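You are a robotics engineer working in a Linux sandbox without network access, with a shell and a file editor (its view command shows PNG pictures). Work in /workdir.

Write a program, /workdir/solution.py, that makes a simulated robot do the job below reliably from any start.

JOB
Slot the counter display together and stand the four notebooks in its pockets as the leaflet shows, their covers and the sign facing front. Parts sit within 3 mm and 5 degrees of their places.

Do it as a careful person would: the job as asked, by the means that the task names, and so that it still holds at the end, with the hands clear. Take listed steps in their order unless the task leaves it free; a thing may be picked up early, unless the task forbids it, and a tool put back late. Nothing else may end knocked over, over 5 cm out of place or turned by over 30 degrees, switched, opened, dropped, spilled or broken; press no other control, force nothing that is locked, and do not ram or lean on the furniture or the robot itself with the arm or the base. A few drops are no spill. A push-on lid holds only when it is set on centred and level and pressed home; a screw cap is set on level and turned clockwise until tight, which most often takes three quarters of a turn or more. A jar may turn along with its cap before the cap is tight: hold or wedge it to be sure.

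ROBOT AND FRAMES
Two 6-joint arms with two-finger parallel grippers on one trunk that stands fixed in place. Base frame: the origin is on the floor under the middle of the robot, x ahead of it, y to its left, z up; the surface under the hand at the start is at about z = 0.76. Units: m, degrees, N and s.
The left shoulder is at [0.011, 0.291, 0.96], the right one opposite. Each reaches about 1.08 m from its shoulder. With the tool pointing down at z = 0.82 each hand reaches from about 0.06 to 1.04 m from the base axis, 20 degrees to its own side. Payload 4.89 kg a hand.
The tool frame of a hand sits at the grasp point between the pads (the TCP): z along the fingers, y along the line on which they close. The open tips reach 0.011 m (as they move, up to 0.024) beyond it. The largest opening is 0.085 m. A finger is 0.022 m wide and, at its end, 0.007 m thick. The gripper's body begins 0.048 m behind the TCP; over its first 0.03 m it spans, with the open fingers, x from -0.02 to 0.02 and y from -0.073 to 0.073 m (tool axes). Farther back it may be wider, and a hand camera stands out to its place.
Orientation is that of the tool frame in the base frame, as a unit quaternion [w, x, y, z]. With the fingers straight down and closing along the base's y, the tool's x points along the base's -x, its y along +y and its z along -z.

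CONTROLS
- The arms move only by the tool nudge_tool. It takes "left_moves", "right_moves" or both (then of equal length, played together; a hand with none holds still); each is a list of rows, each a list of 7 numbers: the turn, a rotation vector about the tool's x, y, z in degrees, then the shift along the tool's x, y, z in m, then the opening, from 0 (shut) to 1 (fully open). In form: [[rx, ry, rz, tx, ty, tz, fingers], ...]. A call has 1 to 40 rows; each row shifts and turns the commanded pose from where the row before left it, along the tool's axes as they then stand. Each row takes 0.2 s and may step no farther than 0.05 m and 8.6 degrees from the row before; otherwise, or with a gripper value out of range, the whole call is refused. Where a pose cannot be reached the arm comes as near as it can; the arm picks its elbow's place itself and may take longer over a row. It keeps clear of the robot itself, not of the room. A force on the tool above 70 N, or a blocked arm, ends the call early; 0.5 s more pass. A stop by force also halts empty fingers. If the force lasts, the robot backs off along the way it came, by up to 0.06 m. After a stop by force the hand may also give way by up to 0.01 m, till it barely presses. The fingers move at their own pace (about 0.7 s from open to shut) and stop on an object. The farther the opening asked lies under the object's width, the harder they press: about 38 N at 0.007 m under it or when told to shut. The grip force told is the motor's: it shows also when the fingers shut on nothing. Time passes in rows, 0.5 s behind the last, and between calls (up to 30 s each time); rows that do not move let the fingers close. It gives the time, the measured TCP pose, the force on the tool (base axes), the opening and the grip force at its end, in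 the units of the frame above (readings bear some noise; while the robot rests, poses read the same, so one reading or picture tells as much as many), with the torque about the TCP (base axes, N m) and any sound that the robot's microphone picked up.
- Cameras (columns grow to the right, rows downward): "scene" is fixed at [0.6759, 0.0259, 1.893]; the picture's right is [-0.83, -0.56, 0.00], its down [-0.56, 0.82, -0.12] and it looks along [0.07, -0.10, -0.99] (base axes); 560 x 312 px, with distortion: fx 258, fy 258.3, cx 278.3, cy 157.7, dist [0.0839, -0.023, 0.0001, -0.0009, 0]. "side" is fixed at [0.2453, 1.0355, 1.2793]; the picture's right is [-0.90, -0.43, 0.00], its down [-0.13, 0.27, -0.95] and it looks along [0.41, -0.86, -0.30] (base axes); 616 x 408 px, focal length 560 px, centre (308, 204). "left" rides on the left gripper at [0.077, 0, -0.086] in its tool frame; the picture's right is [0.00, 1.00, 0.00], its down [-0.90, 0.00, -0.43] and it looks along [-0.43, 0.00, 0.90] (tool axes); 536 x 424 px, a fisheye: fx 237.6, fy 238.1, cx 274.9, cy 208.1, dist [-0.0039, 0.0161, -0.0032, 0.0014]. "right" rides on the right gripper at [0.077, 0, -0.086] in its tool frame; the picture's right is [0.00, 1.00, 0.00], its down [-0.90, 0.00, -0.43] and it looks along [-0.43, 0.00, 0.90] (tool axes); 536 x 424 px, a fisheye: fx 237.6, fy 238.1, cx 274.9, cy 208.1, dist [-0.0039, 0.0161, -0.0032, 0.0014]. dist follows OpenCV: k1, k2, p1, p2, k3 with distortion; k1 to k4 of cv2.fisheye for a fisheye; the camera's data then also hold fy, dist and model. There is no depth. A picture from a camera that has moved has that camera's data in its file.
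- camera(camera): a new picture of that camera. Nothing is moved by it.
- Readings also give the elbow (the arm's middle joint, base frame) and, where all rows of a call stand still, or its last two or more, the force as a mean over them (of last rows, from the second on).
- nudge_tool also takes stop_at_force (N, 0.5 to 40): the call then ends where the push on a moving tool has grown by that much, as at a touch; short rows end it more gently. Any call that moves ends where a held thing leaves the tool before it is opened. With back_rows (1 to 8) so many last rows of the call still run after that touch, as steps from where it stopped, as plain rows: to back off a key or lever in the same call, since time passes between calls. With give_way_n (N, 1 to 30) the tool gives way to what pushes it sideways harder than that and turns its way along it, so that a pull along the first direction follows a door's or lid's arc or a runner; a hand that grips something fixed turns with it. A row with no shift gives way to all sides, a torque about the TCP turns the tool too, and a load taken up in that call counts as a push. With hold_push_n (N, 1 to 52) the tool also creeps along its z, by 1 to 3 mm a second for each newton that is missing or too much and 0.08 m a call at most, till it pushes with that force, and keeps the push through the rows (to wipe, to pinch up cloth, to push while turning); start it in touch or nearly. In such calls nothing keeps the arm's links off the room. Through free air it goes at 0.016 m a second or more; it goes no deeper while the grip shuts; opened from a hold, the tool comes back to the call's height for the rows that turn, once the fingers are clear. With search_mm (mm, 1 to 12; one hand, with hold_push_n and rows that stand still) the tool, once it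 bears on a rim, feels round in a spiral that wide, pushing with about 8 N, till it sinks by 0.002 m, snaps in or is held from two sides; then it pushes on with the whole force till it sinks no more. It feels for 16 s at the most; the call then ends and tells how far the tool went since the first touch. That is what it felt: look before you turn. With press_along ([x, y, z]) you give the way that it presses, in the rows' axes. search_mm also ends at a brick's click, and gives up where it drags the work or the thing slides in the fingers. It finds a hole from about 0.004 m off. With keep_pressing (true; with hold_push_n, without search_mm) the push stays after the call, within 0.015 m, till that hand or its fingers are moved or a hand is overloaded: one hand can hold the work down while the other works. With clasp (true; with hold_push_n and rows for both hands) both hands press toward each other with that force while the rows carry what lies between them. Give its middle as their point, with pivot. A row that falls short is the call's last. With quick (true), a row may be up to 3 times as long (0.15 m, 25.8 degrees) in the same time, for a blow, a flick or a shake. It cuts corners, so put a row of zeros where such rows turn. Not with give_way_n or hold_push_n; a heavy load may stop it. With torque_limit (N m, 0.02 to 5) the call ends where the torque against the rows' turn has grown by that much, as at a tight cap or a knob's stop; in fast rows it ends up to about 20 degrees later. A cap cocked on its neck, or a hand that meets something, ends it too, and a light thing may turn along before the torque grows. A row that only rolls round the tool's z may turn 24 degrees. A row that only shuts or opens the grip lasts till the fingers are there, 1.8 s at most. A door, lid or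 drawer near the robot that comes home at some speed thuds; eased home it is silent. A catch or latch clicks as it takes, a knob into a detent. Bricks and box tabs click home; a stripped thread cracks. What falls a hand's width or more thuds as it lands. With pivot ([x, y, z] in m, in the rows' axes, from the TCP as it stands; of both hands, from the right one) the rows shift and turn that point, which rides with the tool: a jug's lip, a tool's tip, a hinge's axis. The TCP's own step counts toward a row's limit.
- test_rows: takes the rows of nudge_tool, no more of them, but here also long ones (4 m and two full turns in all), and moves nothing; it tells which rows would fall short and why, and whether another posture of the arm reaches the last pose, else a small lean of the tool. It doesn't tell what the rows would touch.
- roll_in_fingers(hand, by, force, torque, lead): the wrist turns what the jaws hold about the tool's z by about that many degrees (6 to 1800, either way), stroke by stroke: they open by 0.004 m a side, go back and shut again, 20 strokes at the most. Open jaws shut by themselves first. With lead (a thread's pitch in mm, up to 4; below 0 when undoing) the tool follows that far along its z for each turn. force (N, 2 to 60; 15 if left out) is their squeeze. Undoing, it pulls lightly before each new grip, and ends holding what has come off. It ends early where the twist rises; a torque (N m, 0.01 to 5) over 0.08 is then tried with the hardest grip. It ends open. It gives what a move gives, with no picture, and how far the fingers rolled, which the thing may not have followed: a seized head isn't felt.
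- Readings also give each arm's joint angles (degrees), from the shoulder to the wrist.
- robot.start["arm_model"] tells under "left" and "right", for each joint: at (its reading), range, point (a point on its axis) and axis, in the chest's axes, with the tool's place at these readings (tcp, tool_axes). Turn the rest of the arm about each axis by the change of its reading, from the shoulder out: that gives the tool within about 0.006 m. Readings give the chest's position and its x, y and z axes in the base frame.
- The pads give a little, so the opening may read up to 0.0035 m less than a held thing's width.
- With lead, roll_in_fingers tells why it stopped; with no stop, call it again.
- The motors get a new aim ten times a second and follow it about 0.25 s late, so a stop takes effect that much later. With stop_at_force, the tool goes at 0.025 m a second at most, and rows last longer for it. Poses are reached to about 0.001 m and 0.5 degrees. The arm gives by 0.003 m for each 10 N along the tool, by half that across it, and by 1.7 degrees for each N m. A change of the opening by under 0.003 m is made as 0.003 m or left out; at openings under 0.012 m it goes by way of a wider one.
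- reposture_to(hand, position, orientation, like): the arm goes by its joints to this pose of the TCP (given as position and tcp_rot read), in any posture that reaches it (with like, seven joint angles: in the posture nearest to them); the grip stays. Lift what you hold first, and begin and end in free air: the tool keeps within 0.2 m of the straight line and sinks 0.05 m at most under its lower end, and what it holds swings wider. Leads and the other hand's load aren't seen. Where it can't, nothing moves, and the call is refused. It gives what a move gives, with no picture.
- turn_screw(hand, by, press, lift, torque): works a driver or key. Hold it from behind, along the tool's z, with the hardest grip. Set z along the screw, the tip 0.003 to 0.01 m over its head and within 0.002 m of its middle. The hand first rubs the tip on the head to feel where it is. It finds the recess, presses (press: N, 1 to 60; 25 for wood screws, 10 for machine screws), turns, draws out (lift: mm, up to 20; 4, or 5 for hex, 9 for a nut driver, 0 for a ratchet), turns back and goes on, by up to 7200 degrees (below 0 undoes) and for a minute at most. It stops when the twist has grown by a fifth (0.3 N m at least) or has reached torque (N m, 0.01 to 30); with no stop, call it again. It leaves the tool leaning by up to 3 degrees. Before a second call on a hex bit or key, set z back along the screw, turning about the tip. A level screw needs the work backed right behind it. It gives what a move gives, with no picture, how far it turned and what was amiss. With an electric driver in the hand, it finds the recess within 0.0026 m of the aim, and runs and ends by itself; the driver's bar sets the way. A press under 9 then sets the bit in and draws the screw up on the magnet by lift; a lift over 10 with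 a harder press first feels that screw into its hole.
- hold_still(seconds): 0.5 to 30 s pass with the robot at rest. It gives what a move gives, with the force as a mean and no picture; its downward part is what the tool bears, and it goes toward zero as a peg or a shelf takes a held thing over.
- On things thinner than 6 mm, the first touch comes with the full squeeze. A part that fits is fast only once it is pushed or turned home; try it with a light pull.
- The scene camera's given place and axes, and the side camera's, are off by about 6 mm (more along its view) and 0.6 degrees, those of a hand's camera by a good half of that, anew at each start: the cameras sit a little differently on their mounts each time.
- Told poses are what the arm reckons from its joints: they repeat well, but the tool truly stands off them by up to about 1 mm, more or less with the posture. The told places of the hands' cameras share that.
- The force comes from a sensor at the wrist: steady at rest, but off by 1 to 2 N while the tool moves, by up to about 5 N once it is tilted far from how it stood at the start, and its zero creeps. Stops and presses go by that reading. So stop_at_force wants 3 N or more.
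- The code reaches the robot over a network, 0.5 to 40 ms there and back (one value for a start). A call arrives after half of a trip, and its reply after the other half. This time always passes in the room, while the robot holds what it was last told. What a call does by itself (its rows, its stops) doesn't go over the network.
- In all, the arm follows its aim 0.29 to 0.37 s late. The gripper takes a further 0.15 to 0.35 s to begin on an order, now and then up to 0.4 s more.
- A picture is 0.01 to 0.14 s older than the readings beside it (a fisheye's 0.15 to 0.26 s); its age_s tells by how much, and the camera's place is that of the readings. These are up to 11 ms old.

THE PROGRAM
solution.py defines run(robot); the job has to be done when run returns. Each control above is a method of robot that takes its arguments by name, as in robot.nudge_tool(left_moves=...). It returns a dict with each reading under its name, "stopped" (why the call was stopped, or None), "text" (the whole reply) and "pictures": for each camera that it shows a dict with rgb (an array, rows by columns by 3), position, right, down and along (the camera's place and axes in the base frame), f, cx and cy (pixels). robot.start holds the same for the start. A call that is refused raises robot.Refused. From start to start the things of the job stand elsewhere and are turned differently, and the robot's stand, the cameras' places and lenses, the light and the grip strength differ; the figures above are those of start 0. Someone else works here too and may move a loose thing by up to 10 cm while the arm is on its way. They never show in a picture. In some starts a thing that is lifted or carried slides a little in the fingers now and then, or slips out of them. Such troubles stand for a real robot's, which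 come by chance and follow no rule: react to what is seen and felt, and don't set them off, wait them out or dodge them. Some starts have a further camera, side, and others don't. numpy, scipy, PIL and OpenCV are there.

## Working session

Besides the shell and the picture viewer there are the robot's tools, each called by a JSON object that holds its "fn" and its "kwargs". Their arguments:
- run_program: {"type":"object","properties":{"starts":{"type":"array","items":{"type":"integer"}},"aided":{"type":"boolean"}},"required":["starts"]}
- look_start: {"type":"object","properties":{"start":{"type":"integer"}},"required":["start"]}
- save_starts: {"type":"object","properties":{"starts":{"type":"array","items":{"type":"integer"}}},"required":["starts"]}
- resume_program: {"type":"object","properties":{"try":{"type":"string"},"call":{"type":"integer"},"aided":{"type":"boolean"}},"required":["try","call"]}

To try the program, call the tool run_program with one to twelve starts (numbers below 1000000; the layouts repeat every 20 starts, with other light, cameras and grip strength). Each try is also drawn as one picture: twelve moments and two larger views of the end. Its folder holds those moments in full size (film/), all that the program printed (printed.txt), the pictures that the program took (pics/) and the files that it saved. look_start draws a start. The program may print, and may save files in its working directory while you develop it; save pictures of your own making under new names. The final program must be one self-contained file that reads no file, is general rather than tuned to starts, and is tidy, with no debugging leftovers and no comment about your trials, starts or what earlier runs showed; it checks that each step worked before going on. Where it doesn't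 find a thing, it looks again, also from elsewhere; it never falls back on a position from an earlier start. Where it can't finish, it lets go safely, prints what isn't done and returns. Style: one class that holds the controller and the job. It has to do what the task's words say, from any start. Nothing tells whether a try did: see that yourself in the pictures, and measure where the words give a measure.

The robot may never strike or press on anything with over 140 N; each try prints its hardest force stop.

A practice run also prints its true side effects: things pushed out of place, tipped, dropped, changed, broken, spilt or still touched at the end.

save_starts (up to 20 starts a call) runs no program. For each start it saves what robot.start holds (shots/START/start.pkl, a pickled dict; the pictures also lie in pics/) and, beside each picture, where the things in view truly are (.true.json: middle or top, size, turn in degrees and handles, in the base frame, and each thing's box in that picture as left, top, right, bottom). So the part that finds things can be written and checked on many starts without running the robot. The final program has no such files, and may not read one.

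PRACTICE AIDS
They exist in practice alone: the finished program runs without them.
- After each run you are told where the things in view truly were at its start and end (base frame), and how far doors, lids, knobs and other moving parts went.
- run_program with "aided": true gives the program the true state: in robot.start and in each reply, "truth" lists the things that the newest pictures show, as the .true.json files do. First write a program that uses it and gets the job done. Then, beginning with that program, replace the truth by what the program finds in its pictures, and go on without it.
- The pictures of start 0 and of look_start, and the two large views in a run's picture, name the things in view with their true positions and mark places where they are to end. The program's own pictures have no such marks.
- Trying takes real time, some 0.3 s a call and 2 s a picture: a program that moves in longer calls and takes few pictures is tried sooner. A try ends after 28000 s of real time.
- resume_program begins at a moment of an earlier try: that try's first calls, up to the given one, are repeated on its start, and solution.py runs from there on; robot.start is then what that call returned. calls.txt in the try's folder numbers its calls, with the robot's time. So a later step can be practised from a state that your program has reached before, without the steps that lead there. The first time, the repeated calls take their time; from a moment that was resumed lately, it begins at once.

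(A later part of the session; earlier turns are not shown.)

```bash
cd /workdir && cat src/c_vis.py
```

```text
# ---------------------------------------------------------------- pictures

def project(lens, points):
    """Pixels of points given in the axes of a fisheye camera."""
    radius = np.hypot(points[..., 0], points[..., 1]) + 1e-12
    angle = np.arctan2(radius, points[..., 2])
    square, k = angle * angle, lens["dist"]
    scale = angle * (1 + square * (k[0] + square * (k[1] + square * (k[2] + square * k[3])))) / radius
    return np.stack([lens["f"] * points[..., 0] * scale + lens["cx"],
                     lens["fy"] * points[..., 1] * scale + lens["cy"]], -1)


def in_picture(lens, pixels):
    rows, columns = lens["rgb"].shape[:2]
    x, y = pixels[..., 0], pixels[..., 1]
    return ((x > 4) & (x < columns - 5) & (y > 4) & (y < rows - 5)
            & (np.hypot(x - lens["cx"], y - lens["cy"]) < 1.07 * lens["f"]))


def hidden(eye, points, bodies, balls):
    """Which points the bodies or the balls hide from the eye."""
    covered = np.zeros(len(points), bool)
    for body in bodies:
        local = inverse(body.pose)
        start = carry(local, eye)
        rays = carry(local, points) - start
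        rays[np.abs(rays) < 1e-9] = 1e-9
        for block in body.shape.solids:
            near, far = (block.low + CELL - start) / rays, (block.high - CELL - start) / rays
            enter = np.maximum(np.minimum(near, far).max(1), 0)
            leave = np.minimum(np.maximum(near, far).min(1), 1)
            hit = np.nonzero(enter < leave)[0]
            if block.field is not None and len(hit):
                along = enter[hit, None] + (leave - enter)[hit, None] * np.linspace(0, 1, 24)
                depth = outline_distance(block, start[0] + along * rays[hit, :1],
                                         start[2] + along * rays[hit, 2:])
                hit = hit[(depth < -1.5 * CELL).any(1)]
            covered[hit] = True
    centres, radii = balls[:, :3] - eye, balls[:, 3]
    square = np.sum(centres ** 2, 1) - radii ** 2
    centres, square = centres[square > 0], square[square > 0]
    free = np.nonzero(~covered)[0]
    lengths = np.linalg.norm(points[free] - eye, axis=1)
    along = unit(points[free] - eye) @ centres.T
    covered[free] = ((along > np.sqrt(square)) & (along < lengths[:, None])).any(1)
    return covered


# Hue (degrees) and saturation ranges after white balance.
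TINTS = {"wood": (33, 15, 0.26, 0.68), "orange": (30, 14, 0.68, 1.1), "blue": (229, 20, 0.24, 1.1),
         "green": (126, 30, 0.24, 1.1), "purple": (317, 18, 0.32, 1.1), "red": (355, 14, 0.45, 1.1),
         "white": (0, 200, -0.1, 0.23)}
BINS = 8
GAMMA = 1.3


def warmth(balanced, pale):
    """How clearly each pixel is warmer than the pale pixels far around it, from 0 to 1."""
    red, green, blue = cv2.split(cv2.GaussianBlur(balanced, (0, 0), 1.3))
    level = np.clip(128 + 1000 * (red - blue) / (green + 0.01), 0, 255)
    neutral = 255 * (np.indices(pale[::8, ::8].shape).sum(0) % 2)
    usual = cv2.medianBlur(np.where(pale[::8, ::8], level[::8, ::8], neutral).astype(np.uint8), 27)
    return np.clip((level - cv2.resize(np.clip(usual, 90, 145), level.shape[::-1]) - 13) / 20, 0, 1)


def tint_maps(rgb):
    """How well each pixel matches each of the kit's colours."""
    smooth = cv2.GaussianBlur(rgb.astype(np.float32), (0, 0), 0.6)
    _, saturation, value = cv2.split(cv2.cvtColor(smooth, cv2.COLOR_RGB2HSV))
    pale = (saturation < 0.25) & (value < 248)
    pale &= value >= 0.7 * np.percentile(value[pale], 95)
    white = np.median(smooth[pale], 0)
    hue, saturation, value = cv2.split(cv2.cvtColor(smooth / white, cv2.COLOR_RGB2HSV))
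    maps = {}
    for name, (centre, width, least, most) in TINTS.items():
        off = np.abs((hue - centre + 180) % 360 - 180)
        floor = 0.35 if least < 0 else 0.12
        terms = ((width - off) / 6, (saturation - least) / 0.08, (most - saturation) / 0.08,
                 (value - floor) / 0.1)
        maps[name] = np.prod([np.clip(0.5 + term, 0, 1) for term in terms], 0)
    maps["cream"] = maps["white"] * warmth(smooth / white, maps["white"] > 0.8)
    maps["any"] = np.full_like(value, 0.5)
    return maps


def ridge_maps(rgb):
    """Edge strength from 0 to 1 for each direction: sharp, and widened for coarse searches."""
    smooth = cv2.GaussianBlur(rgb.astype(np.float32), (0, 0), 0.7)
    gx, gy = (cv2.Sobel(smooth, cv2.CV_32F, *order) / 8 for order in ((1, 0), (0, 1)))
    total = np.sqrt(np.sum(gx * gx + gy * gy, 2)) + 1e-6
    sharp = []
    for angle in np.arange(BINS) * np.pi / BINS:
        across = np.linalg.norm(gx * np.float32(np.cos(angle)) + gy * np.float32(np.sin(angle)), axis=2)
        sharp.append(total ** 2 / (total ** 2 + 60) * (across / total) ** 6)
    wide = [cv2.GaussianBlur(cv2.dilate(layer, np.ones((3, 3))), (0, 0), 1.5) for layer in sharp]
    return np.stack(sharp), np.stack(wide)


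def camera_pose(picture):
    u, _, v = np.linalg.svd(np.array([picture[key] for key in ("right", "down", "along")]).T)
    return frame(picture["position"], u @ v)


def make_view(picture, mount, balls):
    tints = tint_maps(picture["rgb"])
    return Record(lens=picture, told=camera_pose(picture), mount=mount, slack=np.eye(4), balls=balls,
                  image=picture["rgb"].astype(np.float32), names=list(tints),
                  tints=np.stack(list(tints.values())), ridges=ridge_maps(picture["rgb"]))


def eye_of(view):
    return view.told @ view.mount.pose @ view.slack


def family(body, bodies):
    return [body] + [other for other in bodies if other.on is body]


def relocate(body, pose, bodies):
    """Put a body, with all that stands on it, at a pose."""
    change = pose @ inverse(body.pose)
    for member in family(body, bodies):
        member.pose = change @ member.pose


def seen_edges(view, body, bodies, limit=None):
    """Visible edge samples of a body: points, pixels, normals in the picture, and weights."""
    edges = body.shape.edges
    edges = edges[::1 + len(edges) // limit] if limit else edges
    eye = eye_of(view)
    points = carry(body.pose, edges[:, 0])
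    way, first, second = (edges[:, i] @ body.pose[:3, :3].T for i in (1, 2, 3))
    toward = unit(eye[:3, 3] - points)
    facing = np.stack([np.sum(first * toward, 1), np.sum(second * toward, 1)])
    outline = facing.min(0) < 0
    pixels = project(view.lens, carry(inverse(eye), points))
    along = project(view.lens, carry(inverse(eye), points + MM * way)) - pixels
    length = np.linalg.norm(along, axis=1)
    distinct = facing[1] > -0.3 if body.shape.two_tone else outline | (facing.min(0) > 0.35)
    keep = (facing.max(0) > 0) & distinct & (length > 0.2) & in_picture(view.lens, pixels)
    keep[keep] = ~hidden(eye[:3, 3], points[keep], bodies, view.balls)
    normals = unit(along)[:, ::-1] * (1, -1)
    weights = np.where(outline | body.shape.two_tone, 1.0, 0.5) * np.minimum(length, 1.5)
    return points[keep], pixels[keep], normals[keep], weights[keep]


def vagueness(view, body, bodies):
    """How uncertain a view would leave the place of a plate's foot within its plane (mm a pixel)."""
    points, pixels, normals, weights = seen_edges(view, body, bodies)
    steps = np.diag(spread(1, 1))[[0, 2, 4]]
    changes = inverse(eye_of(view)) @ body.pose @ to_pose(steps) @ inverse(body.pose)
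    slopes = np.sum((project(view.lens, carry(changes, points)) - pixels) * normals, 2)
    return np.sqrt(np.trace(inverse((slopes * weights) @ slopes.T + 0.1 * np.eye(3))))


def seen_skin(view, body, bodies, limit):
    """Visible samples of a body's faces, with their colours and how squarely they show."""
    eye = eye_of(view)
    points = carry(body.pose, body.shape.skin[:, 0])
    normals = body.shape.skin[:, 1] @ body.pose[:3, :3].T
    facing = np.sum(normals * unit(eye[:3, 3] - points), 1)
    keep = np.nonzero((facing > 0.05) & ((points[:, 2] > TABLE + 3 * MM) | (normals[:, 2] > 0.7)))[0]
    stride = max(1.0, len(keep) / limit)
    keep = np.random.default_rng(0).permutation(keep)[:limit]
    keep = keep[~hidden(eye[:3, 3], points[keep], bodies, view.balls)]
    keep = keep[in_picture(view.lens, project(view.lens, carry(inverse(eye), points[keep])))]
    return points[keep], body.shape.colours[keep], facing[keep] * stride


def look_up(view, maps, layers, points, changes):
    """Values of the maps at points, for each change of their pose."""
    pixels = project(view.lens, carry(inverse(eye_of(view)) @ changes, points))
    column = np.clip(pixels[..., 0] + 0.5, 0, maps.shape[2] - 1).astype(int)
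    row = np.clip(pixels[..., 1] + 0.5, 0, maps.shape[1] - 1).astype(int)
    return maps[layers, row, column]


def agreement(views, members, bodies, changes, coarse=False):
    """How well colours and edges match, from 0 to 1, if the members are moved by each change."""
    sums = np.zeros((2, len(changes)))
    totals = np.full((2, 1), 1e-6)
    limit = (500 if coarse else 1600) // len(members)
    for view in views:
        for body in members:
            points, colours, weights = seen_skin(view, body, bodies, limit // 2)
            layers = np.array([view.names.index(colour) for colour in colours], int)
            sums[0] += look_up(view, view.tints, layers, points, changes) @ weights
            totals[0] += weights.sum()
            points, _, normals, weights = seen_edges(view, body, bodies, limit)
            weights = weights * (1 + len(body.shape.edges) // limit)
            layers = np.round(np.arctan2(normals[:, 1], normals[:, 0]) / np.pi * BINS).astype(int)
            sums[1] += look_up(view, view.ridges[coarse], layers % BINS, points, changes) @ weights
            totals[1] += weights.sum()
    return sums / (totals + 10)


def search(views, body, bodies, steps, pivot=np.eye(4), coarse=False):
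    """Move a body by the best of the steps (about a pivot in its frame); give the score."""
    centre = body.pose @ pivot
    changes = centre @ to_pose(steps) @ inverse(centre)
    scores = agreement(views, family(body, bodies), bodies, changes, coarse).mean(0)
    relocate(body, changes[scores.argmax()] @ body.pose, bodies)
    return scores.max()


def match_edges(view, body, bodies, reach):
    """Edge samples of a body with the places where the picture shows them."""
    points, pixels, normals, weights = seen_edges(view, body, bodies)
    if not len(points):
        return points, pixels, normals, weights, 0.0
    offsets = around(reach + 1, 0.25)
    lines = pixels[:, None] + offsets[:, None] * normals[:, None]
    profile = 0
    for aside in (-1, 0, 1):
        where = (lines + aside * normals[:, None, ::-1] * (1, -1)).astype(np.float32)
        profile = profile + cv2.remap(view.image, where[..., 0], where[..., 1], cv2.INTER_CUBIC) / 3
    profile = 255 * (np.maximum(profile, 0) / 255) ** GAMMA
    slope = np.linalg.norm(profile[:, 4:] - profile[:, :-4], axis=2)
    offsets = offsets[2:-2]
    peaks = (slope[:, 1:-1] >= slope[:, :-2]) & (slope[:, 1:-1] > slope[:, 2:])
    merit = peaks * np.sqrt(slope[:, 1:-1]) * np.exp(-(offsets[1:-1] / reach) ** 2)
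    best, rows = merit.argmax(1) + 1, np.arange(len(points))
    before, peak, after = (slope[rows, best + k] for k in (-1, 0, 1))
    found = offsets[best] + 0.125 * (before - after) / np.minimum(before - 2 * peak + after, -1e-6)
    strength = (merit.max(1) > 0) * peak ** 2 / (peak ** 2 + 100)
    return points, pixels + found[:, None] * normals, normals, weights * strength, weights.sum()


def refine(views, measured, bodies, free, reaches=(3, 2, 1.5, 1.5)):
    """Fit poses to the edges of the measured bodies.

    free lists (thing, spread, expected pose): a thing is a body (its pose is relative to what
    it stands on), a view (its camera's slack) or a camera mount. Each measured body is given
    its support, the share of its visible edges that the pictures bear out."""
    column = {id(thing): 6 * i for i, (thing, _, _) in enumerate(free)}
    size = 6 * len(free)

    def rigid(gradient, points, pose):
        local, gradient = carry(inverse(pose), points), gradient @ pose[:3, :3]
        return np.hstack([gradient, np.cross(local, gradient)])

    def present(thing):
        if hasattr(thing, "slack"):
            return thing.slack
        return thing.pose if thing.on is None else inverse(thing.on.pose) @ thing.pose

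    for reach in reaches:
        matches = []
        for view in views:
            for body in measured:
                points, *rest = match_edges(view, body, bodies, reach)
                matches.append((view, body, carry(inverse(body.pose), points), *rest))
        for _ in range(3):
            normal, pull = np.zeros((size, size)), np.zeros(size)
            tally = {id(body): np.zeros(2) for body in measured}
            for view, body, local, found, normals, weights, total in matches:
                eye, points = eye_of(view), carry(body.pose, local)
                probes = carry(inverse(eye), points + 1e-5 * np.eye(4, 3, -1)[:, None])
                misses = np.sum((project(view.lens, probes) - found) * normals, 2)
                miss, gradient = misses[0], (misses[1:] - misses[0]).T / 1e-5
                jacobian = np.zeros((len(points), size))
                for thing, sign in ((body, 1), (body.on, 1), (view, -1), (view.mount, -1)):
                    if id(thing) in column:
                        at = column[id(thing)]
                        jacobian[:, at:at + 6] = sign * rigid(gradient, points,
                                                              thing.pose if sign > 0 else eye)
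                trust = weights / (1 + (miss / (0.3 * reach)) ** 2)
                normal += jacobian.T @ (jacobian * trust[:, None])
                pull -= jacobian.T @ (miss * trust)
                tally[id(body)] += weights @ (np.abs(miss) < 0.8), total
            for thing, sigma, expected in free:
                at = slice(column[id(thing)], column[id(thing)] + 6)
                normal[at, at] += np.diag(1 / sigma ** 2)
                pull[at] -= to_step(inverse(expected) @ present(thing)) / sigma ** 2
            for (thing, _, _), step in zip(free, np.linalg.solve(normal, pull).reshape(-1, 6)):
                if hasattr(thing, "slack"):
                    thing.slack = thing.slack @ to_pose(step)
                else:
                    relocate(thing, thing.pose @ to_pose(step), bodies)
    for body in measured:
        body.support = tally[id(body)][0] / (tally[id(body)][1] + 10)


FLAT_PLAY = spread((5, 1e-3, 5), (1e-3, 5, 1e-3))
FREE_PLAY = spread((5, 3, 5), (3, 5, 3))


def slides(aside, down, step, angle, angle_step):
    """Steps (mm, degrees) by which a held plate may have slid and turned in its plane."""
    return lattice(around(aside, step) * MM, [0], np.arange(-down, aside + 1, step) * MM,
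                   [0], around(angle, angle_step) * DEG, [0])


SLIDES = ([], [slides(8, 40, 2, 6, 2), slides(3, 3, 1, 2, 0.5)],
          [slides(16, 40, 4, 28, 2), slides(4, 4, 1, 2, 0.5)],
          [slides(12, 36, 6, 120, 3), slides(6, 6, 1.5, 3, 0.5)])


def jitter(chance, play, count):
    """Random steps, each along some of the six freedoms."""
    return chance.normal(0, play, (count, 6)) * (chance.random((count, 6)) < 0.6)


def evidence(views, colour, bodies, points):
    """How the views speak for (up to 1) or against a stray thing of a colour at each point.

    The colour tells little where a known body that has it as well lies behind the point."""
    alike = [Record(pose=body.pose, shape=Record(solids=[block])) for body in bodies
             for block in body.shape.solids if block.colour in (colour, "cream")]
    total, count = np.zeros(len(points)), np.zeros(len(points))
    for view in views:
        eye = eye_of(view)
        layer = view.names.index("cream" if colour == "white" else colour)
        tint = look_up(view, view.tints, layer, points, STILL)[0]
        seen = in_picture(view.lens, project(view.lens, carry(inverse(eye), points)))
        seen[seen] = ~hidden(eye[:3, 3], points[seen], bodies, view.balls)
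        tinted = seen & (tint > 0.2)
        backed = np.zeros(len(points))
        for aside in np.r_[np.eye(2), -np.eye(2)] @ eye[:3, :2].T * 3 * MM:
            backed[tinted] += hidden(eye[:3, 3], 4 * (points[tinted] + aside) - 3 * eye[:3, 3], alike, NOWHERE)
        total += seen * (np.where(backed > 0, 0.15, 1) * tint - (1 - tint))
        count += seen
    inside = np.min([body_clearance(np.insert(points, 3, 0, 1)[:, None], body) for body in bodies], 0) < -MM
    return np.where(inside, -1, total / np.maximum(count, 2.5))


def likely_poses(views, part, bodies, spot):
    """Distinct poses near a spot on the table in which a part fills what shows in its colour.

    Gives a rating, the pose and its play, for poses flat on the table and for others."""
    step, size = 7 * MM, np.array([87, 87, 42])
    corner = spot + (-0.3, -0.3, part.thickness / 2 - step)
    cells = lattice(*map(np.arange, size))
    inner = np.all((cells > 0) & (cells < size - 1), 1)
    points = corner + step * cells
    volume = np.full(len(cells), -1.0)
    volume[inner] = evidence(views, part.colour, bodies, points[inner])
    chance = np.random.default_rng(0)
    middle = part.middle[:3, 3]
    plate = chance.permutation(part.shape.skin[part.shape.skin[:, 1, 1] > 0.5, 0])[:120] * (1, 0, 1) - middle

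    def rate(poses):
        index = np.clip(np.rint((carry(poses, plate) - corner) / step), 0, size - 1).astype(int)
        return volume.reshape(size)[tuple(np.moveaxis(index, -1, 0))].mean(1)

    for play, number, count in ((FLAT_PLAY, 2000, 4), (FREE_PLAY, 6000, 8)):
        flat = play is FLAT_PLAY
        odds = (np.maximum(volume, 0) ** 2 + 1e-12) * ((cells[:, 2] == 1) | (not flat))
        yaws, spins, slopes, faces = chance.uniform(-1, 1, (4, number))
        slopes = np.where(faces > 0, 1, -1) * (np.pi / 2 if flat else np.arcsin(np.abs(slopes) ** 0.5))
        turns = Rotation.from_euler("ZXY", np.c_[np.pi * yaws, slopes, np.pi * spins]).as_rotvec()
        poses = to_pose(np.c_[points[chance.choice(len(points), number, p=odds / odds.sum())], turns])
        scores = rate(poses)
        for scale in np.geomspace(6, 0.5, 80):
            trials = poses @ to_pose(jitter(chance, scale * play, len(poses)))
            ratings = rate(trials)
            poses = np.where((ratings > scores)[:, None, None], trials, poses)
            best = np.argsort(-np.maximum(ratings, scores))[:int(0.97 * len(poses))]
            poses, scores = poses[best], np.maximum(ratings, scores)[best]
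        while len(poses) and count:
            yield scores[0], poses[0] @ frame(-middle), play
            distinct = np.linalg.norm(carry(poses, plate) - carry(poses[0], plate), axis=2).max(1) > 0.025
            poses, scores, count = poses[distinct], scores[distinct], count - 1


def print_match(views, part, bodies):
    """How much more than a plain face the printed patches of a part differ from its colour."""
    total = 0.0
    for view in views:
        eye = eye_of(view)
        for patch in part.shape.prints:
            points = carry(part.pose, patch)
            facing = np.sign(patch[0, 1]) * unit(eye[:3, 3] - points) @ part.pose[:3, 1]
            seen = (facing > 0.2) & in_picture(view.lens, project(view.lens, carry(inverse(eye), points)))
            seen &= ~hidden(eye[:3, 3], points, bodies, view.balls)
            tint = look_up(view, view.tints, view.names.index(part.colour), points, STILL)[0]
            total += np.mean(seen * facing * (0.85 - tint))
    return total / len(views)
```

```bash
cd /workdir && cat src/d_ctl.py
```

```text
# ---------------------------------------------------------------- the controller and the job

CAMERA_AIM = unit(np.array([-0.3, 0.0, 0.95]))
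LEAST_ROOM = 8.4 * MM
FAIR_MATCH = 0.45
GOOD_MATCH = 0.55
DETOUR_COST = 0.6
HAND_OVER_COST = 5
ATTEMPTS = 6
SAG = 0.025
LIFT = 0.09
TIPPED = 78
AIM_GAINS = np.repeat((0.6, 0.3), 3)
PARKED = {hand: shift(0.45, 0.36 * SIDE[hand], 1.12) @ DOWN for hand in HANDS}
NoWay = LookupError


class DisplayBuilder:
    """Drives both arms and builds the display. A step that fails raises RuntimeError."""

    def __init__(self, robot):
        self.robot = robot
        self.reading = robot.start
        self.troubles = (RuntimeError, NoWay, robot.Refused)
        chest = frame(robot.start["chest position"], np.array(robot.start["chest axes"]).T)
        self.arms = {hand: arm_geometry(robot.start["arm_model"][hand], chest) for hand in HANDS}
        self.aim = {hand: self.tool(hand) for hand in HANDS}
        self.opening = {hand: FULL_GAP for hand in HANDS}
        self.held = {hand: None for hand in HANDS}
        self.mounts = {hand: Record(pose=np.eye(4), on=None) for hand in HANDS}
        self.cameras = {hand: inverse(self.tool(hand)) @ camera_pose(robot.start["pictures"][hand])
                        for hand in HANDS}
        self.poor_views = []
        self.table = TABLE
        self.bodies = []
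        self.build_kit()

    def build_kit(self):
        """The base, the racks, and the parts with their seats in the racks and in the display.

        A seat has the part's pose in it, the height at which the part enters it, the play that
        the part has there, and whether its mouth has to be felt for. A snug seat also has the
        part's corners to press on: one for any hand, or one for the left and one for the right."""
        def body(name, shape, **more):
            return Record(name=name, shape=shape, on=None, pose=np.eye(4), support=0.0, **more)

        def seat(on, pose, mouth, play, narrow=False, corners=()):
            return Record(on=on, pose=pose, mouth=mouth * MM, hover=(mouth + 20) * MM + SAG, play=play,
                          narrow=narrow,
                          corners=[Record(place=shift(x * MM, 0, z * MM), outward=way) for x, z, way in corners])

        def rack(name, heading, half_width, half_length, height, rows, half_gap):
            made = body(name, rack_shape(half_width, half_length, height, rows, half_gap), heading=heading)
            made.seats = [seat(made, shift(0, y * MM, RACK_FLOOR * MM), height - RACK_FLOOR,
                               spread((1.5, 0.3, 0.2), (1.2, 0.1, 0.2)), narrow=True) for y in rows]
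            return made

        def part(name, shape, start, home):
            made = body(name, shape, seat=start, home=home, faces=face_grasps(shape), edges=edge_grasps(shape),
                        middle=frame((shape.low + shape.high) / 2), thickness=2 * shape.high[1],
                        colour=shape.colours[-1], done=False)
            made.on, made.pose = start.on, start.pose
            return made

        self.base = base = body("base", base_shape(), heading=0)
        self.leaflet = body("leaflet", leaflet_shape(), heading=0)
        self.racks = [rack("panel rack", -90, 85, 99, 30, (-75, -25, 25, 75), 2.5),
                      rack("notebook rack", -90, 50, 99, 43, (-75, -25, 25, 75), 4),
                      rack("cheek rack", 0, 33, 64, 26, (-40, 0, 40), 2.5)]
        panel_seats, notebook_seats, cheek_seats = (made.seats for made in self.racks)
        cheek, across, close = cheek_shape(), turn("z", -90), spread(0.3, (0.7, 0.2, 0.2))
        cheeks = [part(name + " cheek", cheek, start,
                       seat(base, shift(0, y * MM, (BASE_TOP - TAB) * MM), TAB, close, narrow=True,
                            corners=[(14.4, 96, -1)]))
                  for name, start, y in zip(("left", "middle", "right"), cheek_seats[::-1], CHEEK_PLACES)]
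        panels = [part(name, panel_shape(name), start,
                       seat(base, shift(CHEEK_SLOTS[name][0] * MM, 0, BASE_TOP * MM) @ across, mouth, close,
                            corners=[(112 * way, PANEL_HEIGHTS[name], way) for way in (-1, 1)]))
                  for name, start, mouth in zip(PANEL_HEIGHTS, panel_seats, (47, 59, 71, 80))]
        notebooks = {colour: part(colour + " notebook", notebook_shape(colour), start,
                                  seat(base, frame(np.array(POCKETS[colour]) * MM) @ across, mouth,
                                       spread((1.5, 1.5, 0.3), (2, 0.3, 1))))
                     for colour, start, mouth in zip(("green", "purple", "red", "orange"), notebook_seats,
                                                     (80, 75, 80, 75))}
        self.panels = panels
        self.parts = cheeks + panels[:3] + [notebooks[colour] for colour in POCKETS] + panels[3:]

    # ------------------------------------------------------------ readings

    def tool(self, hand):
        axes = Rotation.from_quat(np.roll(self.reading[hand + "_tcp_rot"], -1)).as_matrix()
        return frame(self.reading[hand + "_position"], axes)

    def joints(self, hand):
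        return np.array(self.reading[hand + "_joint angles"])[self.arms[hand].used] * DEG

    def gap(self, hand):
        return float(np.clip(self.reading[hand + "_finger_gap"], 0, FULL_GAP))

    def force(self, hand):
        return np.array(self.reading[hand + "_ft_force"])

    def besides(self, part):
        return [body for body in self.bodies if body is not part]

    def holding(self):
        return next((hand for hand in HANDS if self.held[hand]), None)

    def robot_balls(self, hand, tool=None, gap=None):
        """Balls of an arm and its hand, as they stand or with the tool at another pose."""
        arm = self.arms[hand]
        joints = self.joints(hand)[None] if tool is None else solve_joints(arm, tool[None])[0]
        tool = self.tool(hand) if tool is None else tool
        balls = gripper_balls(round(self.gap(hand), 3) if gap is None else gap)
        return np.concatenate([placed(tool, balls), forward(arm, joints)[1][0]])

    def in_the_way(self, hand, tool, gap):
        """The balls of the robot that may hide things from a hand's camera."""
        own = gripper_balls(round(gap, 3))
        own = placed(tool, own[own[:, 0] < 0.05])
        return np.concatenate([own + (0, 0, 0, MM), self.robot_balls(OTHER[hand]) + (0, 0, 0, 2 * MM)])

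    def look(self, hand):
        picture = self.robot.camera(camera=hand)["pictures"][hand]
        return make_view(picture, self.mounts[hand], self.in_the_way(hand, self.tool(hand), self.gap(hand)))

    def imagine(self, hand, tool):
        """The view, without a picture, that an open hand would have from a pose."""
        return Record(lens=self.robot.start["pictures"][hand], told=tool @ self.cameras[hand],
                      mount=self.mounts[hand], slack=np.eye(4), balls=self.in_the_way(hand, tool, FULL_GAP))

    # ------------------------------------------------------------ motion

    def rows(self, hand, poses):
        """Rows that take a hand through poses."""
        steps = [to_step(inverse(first) @ last) for first, last in zip([self.aim[hand]] + poses, poses)]
        opening = min(1.0, self.opening[hand] / FULL_GAP)
        return [[float(value) for value in (*step[3:] / DEG, *step[:3], opening)] for step in steps]

    def follow(self, hand, goal, at_rest):
        """Keep track of the robot's commanded pose, from which rows count, and of the held part."""
        stopped, tool = self.reading["stopped"], self.tool(hand)
        if stopped and "row's line" in stopped:
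            way = unit(goal[:3, 3] - self.aim[hand][:3, 3])
            goal = frame(goal[:3, 3] + way * (way @ (tool - goal)[:3, 3]), goal[:3, :3])
        elif stopped:
            goal = tool
        elif at_rest:
            error = to_step(inverse(goal) @ tool)
            goal = goal @ to_pose(error * np.where(np.abs(error) > spread(2, 0.8), 1, AIM_GAINS))
        self.aim[hand] = goal
        if self.held[hand]:
            self.held[hand].part.pose = tool @ self.held[hand].pose

    def send(self, paths, **options):
        """Move each hand through its poses, one row each; give the reason if the robot stopped early."""
        count = max(map(len, paths.values()))
        for first in range(0, count, 40):
            pieces = {hand: poses[first:first + 40] for hand, poses in paths.items()}
            moves = {hand + "_moves": self.rows(hand, poses) for hand, poses in pieces.items()}
            self.reading = self.robot.nudge_tool(**moves, **options)
            for hand, poses in pieces.items():
                self.follow(hand, poses[-1], first + 40 >= count)
            if self.reading["stopped"]:
                break
        return self.reading["stopped"]

    def lines(self, goals, step=0.02, rest=2, **options):
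        """Move each hand straight to its goal."""
        distance, angle = np.max([apart(self.aim[hand], goal) for hand, goal in goals.items()], 0)
        count = int(np.ceil(max(distance / step, angle / 5, 1e-6)))
        shares = np.minimum(1, np.arange(1, count + rest + 1) / count)
        return self.send({hand: [between(self.aim[hand], goal, share) for share in shares]
                          for hand, goal in goals.items()}, **options)

    def line(self, hand, goal, step=0.02, rest=2, **options):
        return self.lines({hand: goal}, step, rest, **options)

    def set_fingers(self, hand, opening):
        if abs(opening - self.opening[hand]) > MM:
            self.opening[hand] = opening
            self.send({hand: [self.aim[hand]] * 3})

    def clearances(self, hand, joints, gap, other, ignore=None):
        """For each set of joint angles, the distances from an arm to each body, the table, and the
        other arm's balls. A load counts too, with room to sag, unless it is the body to ignore."""
        tools, links = forward(self.arms[hand], joints)
        balls, hold = [placed(tools, gripper_balls(gap)), links], self.held[hand]
        if hold and hold.part is not ignore:
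            load, ignore = placed(tools @ hold.pose, plate_balls(hold.part.shape, 2 * MM)), hold.part
            balls += [load, load[:, ::2] - (0, 0, SAG, 0)]
        balls = np.concatenate(balls, 1)
        return np.stack([body_clearance(balls, body) for body in self.besides(ignore)]
                        + [(balls[..., 2] - balls[..., 3]).min(1) - self.table, ball_clearance(balls, other) / 2], 1)

    def route(self, hand, goal, gap):
        """Joint angles of the corners of a free way from where the hand is to the goal.

        The way keeps a margin from everything, which may shrink toward an end that is tight."""
        arm, other = self.arms[hand], self.robot_balls(OTHER[hand])
        poses = np.array([self.aim[hand], goal])
        ends = solve_joints(arm, poses)[0]
        at_ends = self.clearances(hand, ends, gap, other)
        at_ends -= 0.2 * np.abs(at_ends) + MM

        def free(joints):
            away = cdist(forward(arm, joints)[0][:, :3, 3], poses[:, :3, 3])
            needed = np.minimum(0.02, (at_ends + 0.08 * away[..., None]).min(1))
            return np.all(self.clearances(hand, joints, gap, other) >= needed, 1)

        def free_between(first, last):
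            line = np.linspace(first, last, 2 + int(np.linalg.norm((first - last) * LEVERS) / 0.008))
            return free(line[len(line) // 8::4]).all() and free(line).all()

        def samples(count=60):
            chance = np.random.default_rng(0)
            for size in (0.5, 0.8, 1, 0.3) * 4:
                share = np.clip(chance.uniform(-0.5, 1.5, (count, 1)), 0, 1)
                tools = forward(arm, ends[0] + share * (ends[1] - ends[0]))[0]
                ways = chance.normal((-0.04, 0, 0.1), (0.1, 0.14, 0.07), (count, 3))
                tools[:, :3, 3] += size * ways * (chance.random((count, 3)) < (0.5, 0.5, 0.9))
                turns = size * chance.normal(0, 0.3, (count, 3)) * (chance.random((count, 1)) < 0.3)
                joints, ease = solve_joints(arm, tools @ to_pose(np.c_[0 * turns, turns]))
                yield from joints[(ease > 8) & free(joints)]

        way = list(ends) if free_between(*ends) else find_way(*ends, samples(), free_between)
        if way is None:
            raise NoWay(f"the {hand} hand finds no free way")
        return way

    def travel(self, hand, goal, opening=None, **options):
        """Move round obstacles to a pose, slowing at the corners.

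        The fingers open on the way, but they close only at its end."""
        opening = self.opening[hand] if opening is None else opening
        pace = 0.025 if self.held[hand] else 0.036
        for _ in range(3):
            distance, angle = apart(self.aim[hand], goal)
            if distance < 0.5 * MM and angle < 0.2:
                break
            corners = self.route(hand, goal, round(max(self.gap(hand), opening), 3))
            poses = []
            for first, last in zip(corners, corners[1:]):
                fine = forward(self.arms[hand], np.linspace(first, last, 9))[0]
                distance, angle = np.max(list(map(apart, fine[:-1], fine[1:])), 0) * 8
                count = int(max(distance / pace, angle / 6)) + 4
                speeds = np.minimum(3, np.minimum(np.arange(count) + 0.5, count - 0.5 - np.arange(count)))
                shares = np.cumsum(speeds)[:, None] / speeds.sum()
                poses += list(forward(self.arms[hand], first + shares * (last - first))[0])
            self.opening[hand] = max(opening, self.opening[hand])
            stopped = self.send({hand: poses + [goal] * 3}, **options)
            self.check_hold(hand)
            if stopped:
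                raise RuntimeError(f"the {hand} hand was stopped on its way: {stopped}")
        if apart(self.aim[hand], goal)[0] > 5 * MM:
            raise NoWay(f"the {hand} hand does not reach its goal")
        self.set_fingers(hand, opening)

    def park(self, hand):
        """Take a hand aside; if it is boxed in, the other one makes room first."""
        try:
            self.travel(hand, PARKED[hand])
        except NoWay:
            self.travel(OTHER[hand], PARKED[OTHER[hand]])
            self.travel(hand, PARKED[hand])

    def bears_on(self, hand, width):
        """Whether the shut fingers stand as far apart as a thing of that width keeps them."""
        return abs(self.gap(hand) - width) < (2.5 if width < 0.01 else 4.5) * MM

    def check_hold(self, hand):
        hold = self.held[hand]
        if hold and self.gap(hand) < hold.width and not self.bears_on(hand, hold.width):
            self.held[hand] = None
            self.bodies = self.besides(hold.part)
            raise RuntimeError(f"the {hold.part.name} left the fingers")

    # ------------------------------------------------------------ looking

    def viewpoints(self, hand, target, cost, others):
        """Free tool poses whose camera looks at the target, the cheapest first.
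< truncated lines 284-289 >
...], degrees=True).as_matrix()
        tools = np.tile(np.eye(4), (len(axes), 1, 1))
        tools[:, :3, :3] = axes @ DOWN[:3, :3]
        outward = -tools[:, :3, :3] @ CAMERA_AIM
        eyes = target + outward * distance[:, None]
        tools[:, :3, 3] = eyes - tools[:, :3, :3] @ self.cameras[hand][:3, 3]
        joints, ease = solve_joints(self.arms[hand], tools)
        costs = (cost(tools, outward, distance) + np.maximum(0, 30 - ease) / 60
                 + np.maximum(0, 65 * DEG - joints[:, 3]))
        for view in self.poor_views:
            costs += np.linalg.norm(eyes - view.told[:3, 3], axis=1) < 0.08
        for index in np.argsort(costs):
            if ease[index] > 15 and self.clearances(hand, joints[index][None], FULL_GAP, others).min() > 0.025:
                yield tools[index]

    def go_to_first(self, hand, poses):
        """Go, with open fingers, to the first of the poses that the hand finds a way to."""
        for pose in islice(poses, 6):
            try:
                return self.travel(hand, pose, FULL_GAP)
            except NoWay:
                continue
        raise NoWay(f"the {hand} hand finds no place to look from")

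    def look_at(self, hand, target, wish, distance):
        """Take a picture of a point, with the tool turned about as wished."""
        def cost(tools, _, distances):
            return turned(tools, wish) + 4 * np.abs(distances - distance)

        self.go_to_first(hand, self.viewpoints(hand, target, cost, self.robot_balls(OTHER[hand])))
        return self.look(hand)

    def find(self, views, body, near=None):
        """Search the table for the base or a rack with its parts; give how well it matches."""
        members = family(body, self.bodies)
        others = [other for other in self.bodies if all(other is not member for member in members)]
        spots = lattice(np.arange(0.45, 1.11, 0.015), np.arange(-0.7, 0.71, 0.015))
        if near is not None:
            spots = spots[np.linalg.norm(spots - near[:2], axis=1) < 0.2]
        for other in others:
            probes = np.insert(spots, 2, TABLE + 4 * MM, 1)
            local = carry(inverse(other.pose), probes)
            spots = spots[np.min([solid_distance(block, local) for block in other.shape.solids], 0) > 0.015]
        points = np.concatenate([carry(inverse(body.pose) @ m.pose, m.shape.skin[:, 0]) for m in members])
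        colours = np.concatenate([m.shape.colours for m in members])
        pick = np.nonzero(~np.isin(colours, ("white", "any")) & (points[:, 2] > 10 * MM))[0]
        pick = np.random.default_rng(0).permutation(pick)[:120]
        poses = np.tile(turn("z", body.heading), (len(spots), 1, 1))
        poses[:, :3, 3] = np.insert(spots, 2, TABLE, 1)
        rough = sum(look_up(view, view.tints, [view.names.index(c) for c in colours[pick]],
                            points[pick], poses).mean(1) for view in views)
        trials = []
        count, yaws = (10, around(28, 4)) if body is self.leaflet else (3, around(60, 12))
        for _ in range(count):
            centre = spots[rough.argmax()]
            rough = np.where(np.linalg.norm(spots - centre, axis=1) < 0.08, -1, rough)
            for yaw in yaws:
                relocate(body, shift(*centre, self.table) @ turn("z", body.heading + yaw), self.bodies)
                steps = lattice(around(0.048, 0.008), around(0.048, 0.008), [0], [0], [0], [0])
                trials.append((search(views, body, self.bodies, steps, coarse=True), body.pose))
        results = []
        for _, pose in sorted(trials, key=lambda trial: -trial[0])[:5]:
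            relocate(body, pose, self.bodies)
            self.shuffle(views, body, 0.012, 9, coarse=True)
            results.append((self.shuffle(views, body, 0.004, 3), body.pose))
        score, pose = max(results, key=lambda result: result[0])
        relocate(body, pose, self.bodies)
        return score

    def shuffle(self, views, body, reach, angle, coarse=False):
        """Search about the present place of a thing that stands on the table."""
        steps = lattice(around(reach, reach / 3), around(reach, reach / 3), [0], [0], [0],
                        around(angle, angle / 3) * DEG)
        return search(views, body, self.bodies, steps, coarse=coarse)

    def freedoms(self, body):
        """How far a thing on the table, and each part in it, may be from where it is expected."""
        heading = np.arctan2(body.pose[1, 0], body.pose[0, 0]) / DEG
        level = shift(*body.pose[:2, 3], self.table) @ turn("z", heading)
        return ([(body, spread((5, 5, 1), (0.15, 0.15, 3)), level)]
                + [(part, part.seat.play, part.seat.pose) for part in family(body, self.bodies)[1:]])

    def match(self, views, members):
        return agreement(views, members, self.bodies, STILL).mean()

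    def fit(self, views, holder, free, reaches):
        """Fit a holder and its parts to the edges; a part that does not fit may be leaning."""
        members = family(holder, self.bodies)
        refine(views, members, self.bodies, free, reaches)
        doubtful = [part for part in members[1:] if part.support < 0.5 and part.shape.high[2] > 0.1]
        for part in doubtful:
            part.pose = holder.pose @ part.seat.pose
            leans = np.outer(around(3 * part.seat.play[3], 0.3 * DEG), np.eye(6)[3])
            search(views, part, self.bodies, leans, shift(z=0.01))
        if doubtful:
            refine(views, members, self.bodies, free, reaches)

    def locate(self, views, body):
        """Bring the place of the base or a rack up to date; tell whether the views show it."""
        members = family(body, self.bodies)
        before = [member.pose for member in members]
        for effort in range(3):
            if effort == 1:
                self.shuffle(views, body, 0.012, 6, coarse=True)
            elif effort == 2:
                self.find(views, body, near=body.pose[:3, 3])
            self.shuffle(views, body, 0.003, 0.9)
            self.fit(views, body, self.freedoms(body), (3, 2, 1.5, 1.5))
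            if self.match(views, members) > GOOD_MATCH:
                return True
            for member, pose in zip(members, before):
                member.pose = pose
        return False

    def survey(self):
        """Find the base and the racks from above, from further places if need be."""
        for hand in HANDS:
            start = self.aim[hand]
            self.line(hand, frame(np.r_[start[:2, 3], max(1.15, start[2, 3])], start[:3, :3]), 0.03, 0)
        missing = [self.base] + self.racks
        for x, y, lean in ((0.58, 0.24, -10), (0.65, 0.4, 0), (0.5, 0.15, -20)):
            for hand in HANDS:
                self.line(hand, shift(x, y * SIDE[hand], 1.15) @ turn("y", lean) @ DOWN, 0.03, 4)
            views = [self.look(hand) for hand in HANDS]
            for body in list(missing):
                members = family(body, self.parts)
                self.bodies += members
                if self.find(views, body) > FAIR_MATCH:
                    missing = [other for other in missing if other is not body]
                else:
                    del self.bodies[-len(members):]
            if not missing:
                return views
        raise RuntimeError("not found: " + ", ".join(body.name for body in missing))

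    def calibrate(self, hand):
        """Work out how the camera sits on the hand from several views of the base."""
        base, mount, views = self.base, self.mounts[hand], []
        side = SIDE[hand]
        for yaw, lean, tilt in ((0, 0, 0), (0, -35, 0), (-70 * side, -10, 0), (-20 * side, 0, -30 * side),
                                (0, 10, 20 * side), (60 * side, 0, 0)):
            wish = turn("z", yaw) @ turn("y", lean) @ turn("x", tilt) @ DOWN
            views.append(self.look_at(hand, carry(base.pose, (0, 0, BASE_TOP * MM)), wish, 0.22))
        self.shuffle(views, base, 0.009, 2, coarse=True)
        level = frame(np.r_[base.pose[:2, 3], TABLE], base.pose[:3, :3])
        free = [(mount, spread(4, 0.4), np.eye(4)), (base, spread((10, 10, 2), (0.1, 0.1, 2)), level)]
        refine(views, [base], self.bodies, free, (8, 6, 4, 3))
        free += [(view, spread(0.3, 0.05), np.eye(4)) for view in views]
        refine(views, [base], self.bodies, free, (2, 1.5, 1.5))
        if base.support < 0.5:
            mount.pose = np.eye(4)
            self.find(views[-1:], base, near=base.pose[:3, 3])
            raise RuntimeError(f"the {hand} camera does not see the base clearly")
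        self.table = base.pose[2, 3]
        self.park(hand)
        return views

    def fit_stray(self, views, part, play, reaches=(3, 2, 1.5, 1.5), scales=()):
        """Fit a part that is in no seat to the edges, after searches at the scales; give its match."""
        chance = np.random.default_rng(0)
        for scale in scales:
            search(views, part, self.bodies, jitter(chance, scale * play, 300), part.middle, scale > 0.3)
        refine(views, [part], self.bodies, [(part, play, part.pose)], reaches)
        return self.match(views, [part])

    def hunt(self, views, part, spot):
        """Search near a spot for a fallen part, which may lie in any way; tell whether it shows."""
        before, results = part.pose, []
        candidates = list(likely_poses(views, part, self.bodies, spot))
        self.bodies.append(part)
        for rating, part.pose, play in candidates:
            score = self.fit_stray(views, part, play, scales=(1, 0.7, 0.5, 0.3))
            results.append((score + 0.3 * rating + 0.03 * (play is FLAT_PLAY), part.pose, play))
        _, pose, part.play = max(results, key=lambda result: result[0])
        results = []
        for flip in (np.eye(4), turn("x", 180), turn("y", 180), turn("z", 180)):
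            part.pose = pose @ part.middle @ flip @ inverse(part.middle)
            score = self.fit_stray(views, part, part.play, (4, 3, 2, 1.5)) + print_match(views, part, self.bodies)
            results.append((score - apart(before, part.pose)[1] / 9000, part.pose))
        part.pose = max(results, key=lambda result: result[0])[1]
        if self.fit_stray(views, part, part.play, (1.5,)) > GOOD_MATCH and part.support > 0.5:
            return True
        part.pose, self.bodies = before, self.besides(part)
        return False

    def sight(self, views, part):
        """Bring the place of a part that is in no seat up to date; tell whether the views show it."""
        before, play = part.pose, np.maximum(part.play, spread(1, 0.3))
        for scales in ((), (1, 0.7, 0.5, 0.3), (3, 2, 1.5, 1, 0.7, 0.5, 0.3)):
            if self.fit_stray(views, part, play, (4, 3, 2, 1.5), scales) > GOOD_MATCH and part.support > 0.5:
                return True
            part.pose = before
        return False

    # ------------------------------------------------------------ choosing a grasp

    def stand_off(self, part, grasp):
        """The tool pose, in the part's frame, from which the open fingers slide onto it."""
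        skin = carry(inverse(grasp), part.shape.skin[:, 0])
        depth = 0.024 - skin[np.abs(skin[:, 0]) < 0.016, 2].min(initial=0.024)
        return grasp @ shift(z=-depth - 0.012)

    def sweep(self, part, pose, grasp, rise):
        """Tool poses on the way onto a part at a pose, and up with it."""
        tool, stand_off = pose @ grasp, pose @ self.stand_off(part, grasp)
        return np.array([between(tool, stand_off, share) for share in (0, 0.25, 0.5, 1)]
                        + [shift(z=rise * share) @ tool for share in (0.3, 0.6, 1)])

    def choose_grasp(self, part, grasps, places, hands=HANDS, beside=NOWHERE, fits=None):
        """The hand and the grasp that serve best at all places, each a pose of the part and a rise.

        beside has balls, in the part's frame, that the hand has to keep off; fits is a further test."""
        poses, gap = grasps.poses, grasps.opening
        stations = [station for pose, rise in places for station in (pose, shift(z=rise) @ pose)]
        from_above = np.all([(pose @ poses)[:, 2, 2] < 0.05 for pose, _ in places], 0)
        costs = []
        for hand in hands if len(poses) else ():
            solved = [solve_joints(self.arms[hand], station @ poses) for station in stations]
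            ease = np.min([ease for _, ease in solved], 0)
            roll = np.max([np.abs(joints[:, 5]) for joints, _ in solved], 0)
            cost = grasps.costs + np.maximum(0, 35 - ease) / 25 + 0.03 * roll ** 2
            cost += 0.2 * (SIDE[hand] * (stations[0][1, 3] - stations[-1][1, 3]) < 0)
            costs += list(np.where((ease > 10) & from_above, cost, np.inf))
        order = np.argsort(costs)[:np.isfinite(costs).sum()]
        best = Record(cost=np.inf, hand=None)
        for first in range(0, len(order), 100):
            batch = order[first:first + 100]
            if costs[batch[0]] > best.cost:
                break
            local = placed(poses[batch % len(poses)], gripper_balls(gap))
            room = np.full(len(batch), 8 * MM)
            for pose, _ in places:
                balls = np.concatenate([carry(pose, local[..., :3]), local[..., 3:]], -1)
                room = np.minimum(room, (balls[..., 2] - balls[..., 3]).min(1) - self.table)
                for body in self.besides(part):
                    if np.linalg.norm(body.pose[:2, 3] - pose[:2, 3]) < 0.45:
                        room = np.minimum(room, body_clearance(balls, body, 8 * MM))
            free = room > 3 * MM
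            if free.any():
                room[free] = np.minimum(room[free], ball_clearance(local[free], beside, 0.016) / 2)
            for index, least in zip(batch, room):
                if least > 3 * MM and costs[index] + 60 * (8 * MM - least) < best.cost:
                    hand, grasp = hands[index // len(poses)], poses[index % len(poses)]
                    tools = np.concatenate([self.sweep(part, pose, grasp, rise) for pose, rise in places])
                    joints, ease = solve_joints(self.arms[hand], tools)
                    least = min(least, self.clearances(hand, joints, gap, NOWHERE, part).min())
                    cost = costs[index] + 60 * (8 * MM - least)
                    if least > 3 * MM and ease.min() > 10 and cost < best.cost and (not fits or fits(hand, grasp)):
                        best = Record(cost=cost, hand=hand, grasp=grasp, kind=grasps, final=False)
        return best

    def plan_grasp(self, part, seat, pose=None, **limits):
        """The hand and the grasp that serve best where the part is and, if any does, in the seat too."""
        start = (part.pose if pose is None else pose, part.seat.hover if part.on else LIFT)
        plan = self.choose_grasp(part, part.faces, [start, (seat.on.pose @ seat.pose, seat.hover)], **limits)
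        if plan.hand:
            plan.final = True
        else:
            plan = self.choose_grasp(part, part.faces, [start], **limits)
            plan.cost += HAND_OVER_COST
        return plan
```

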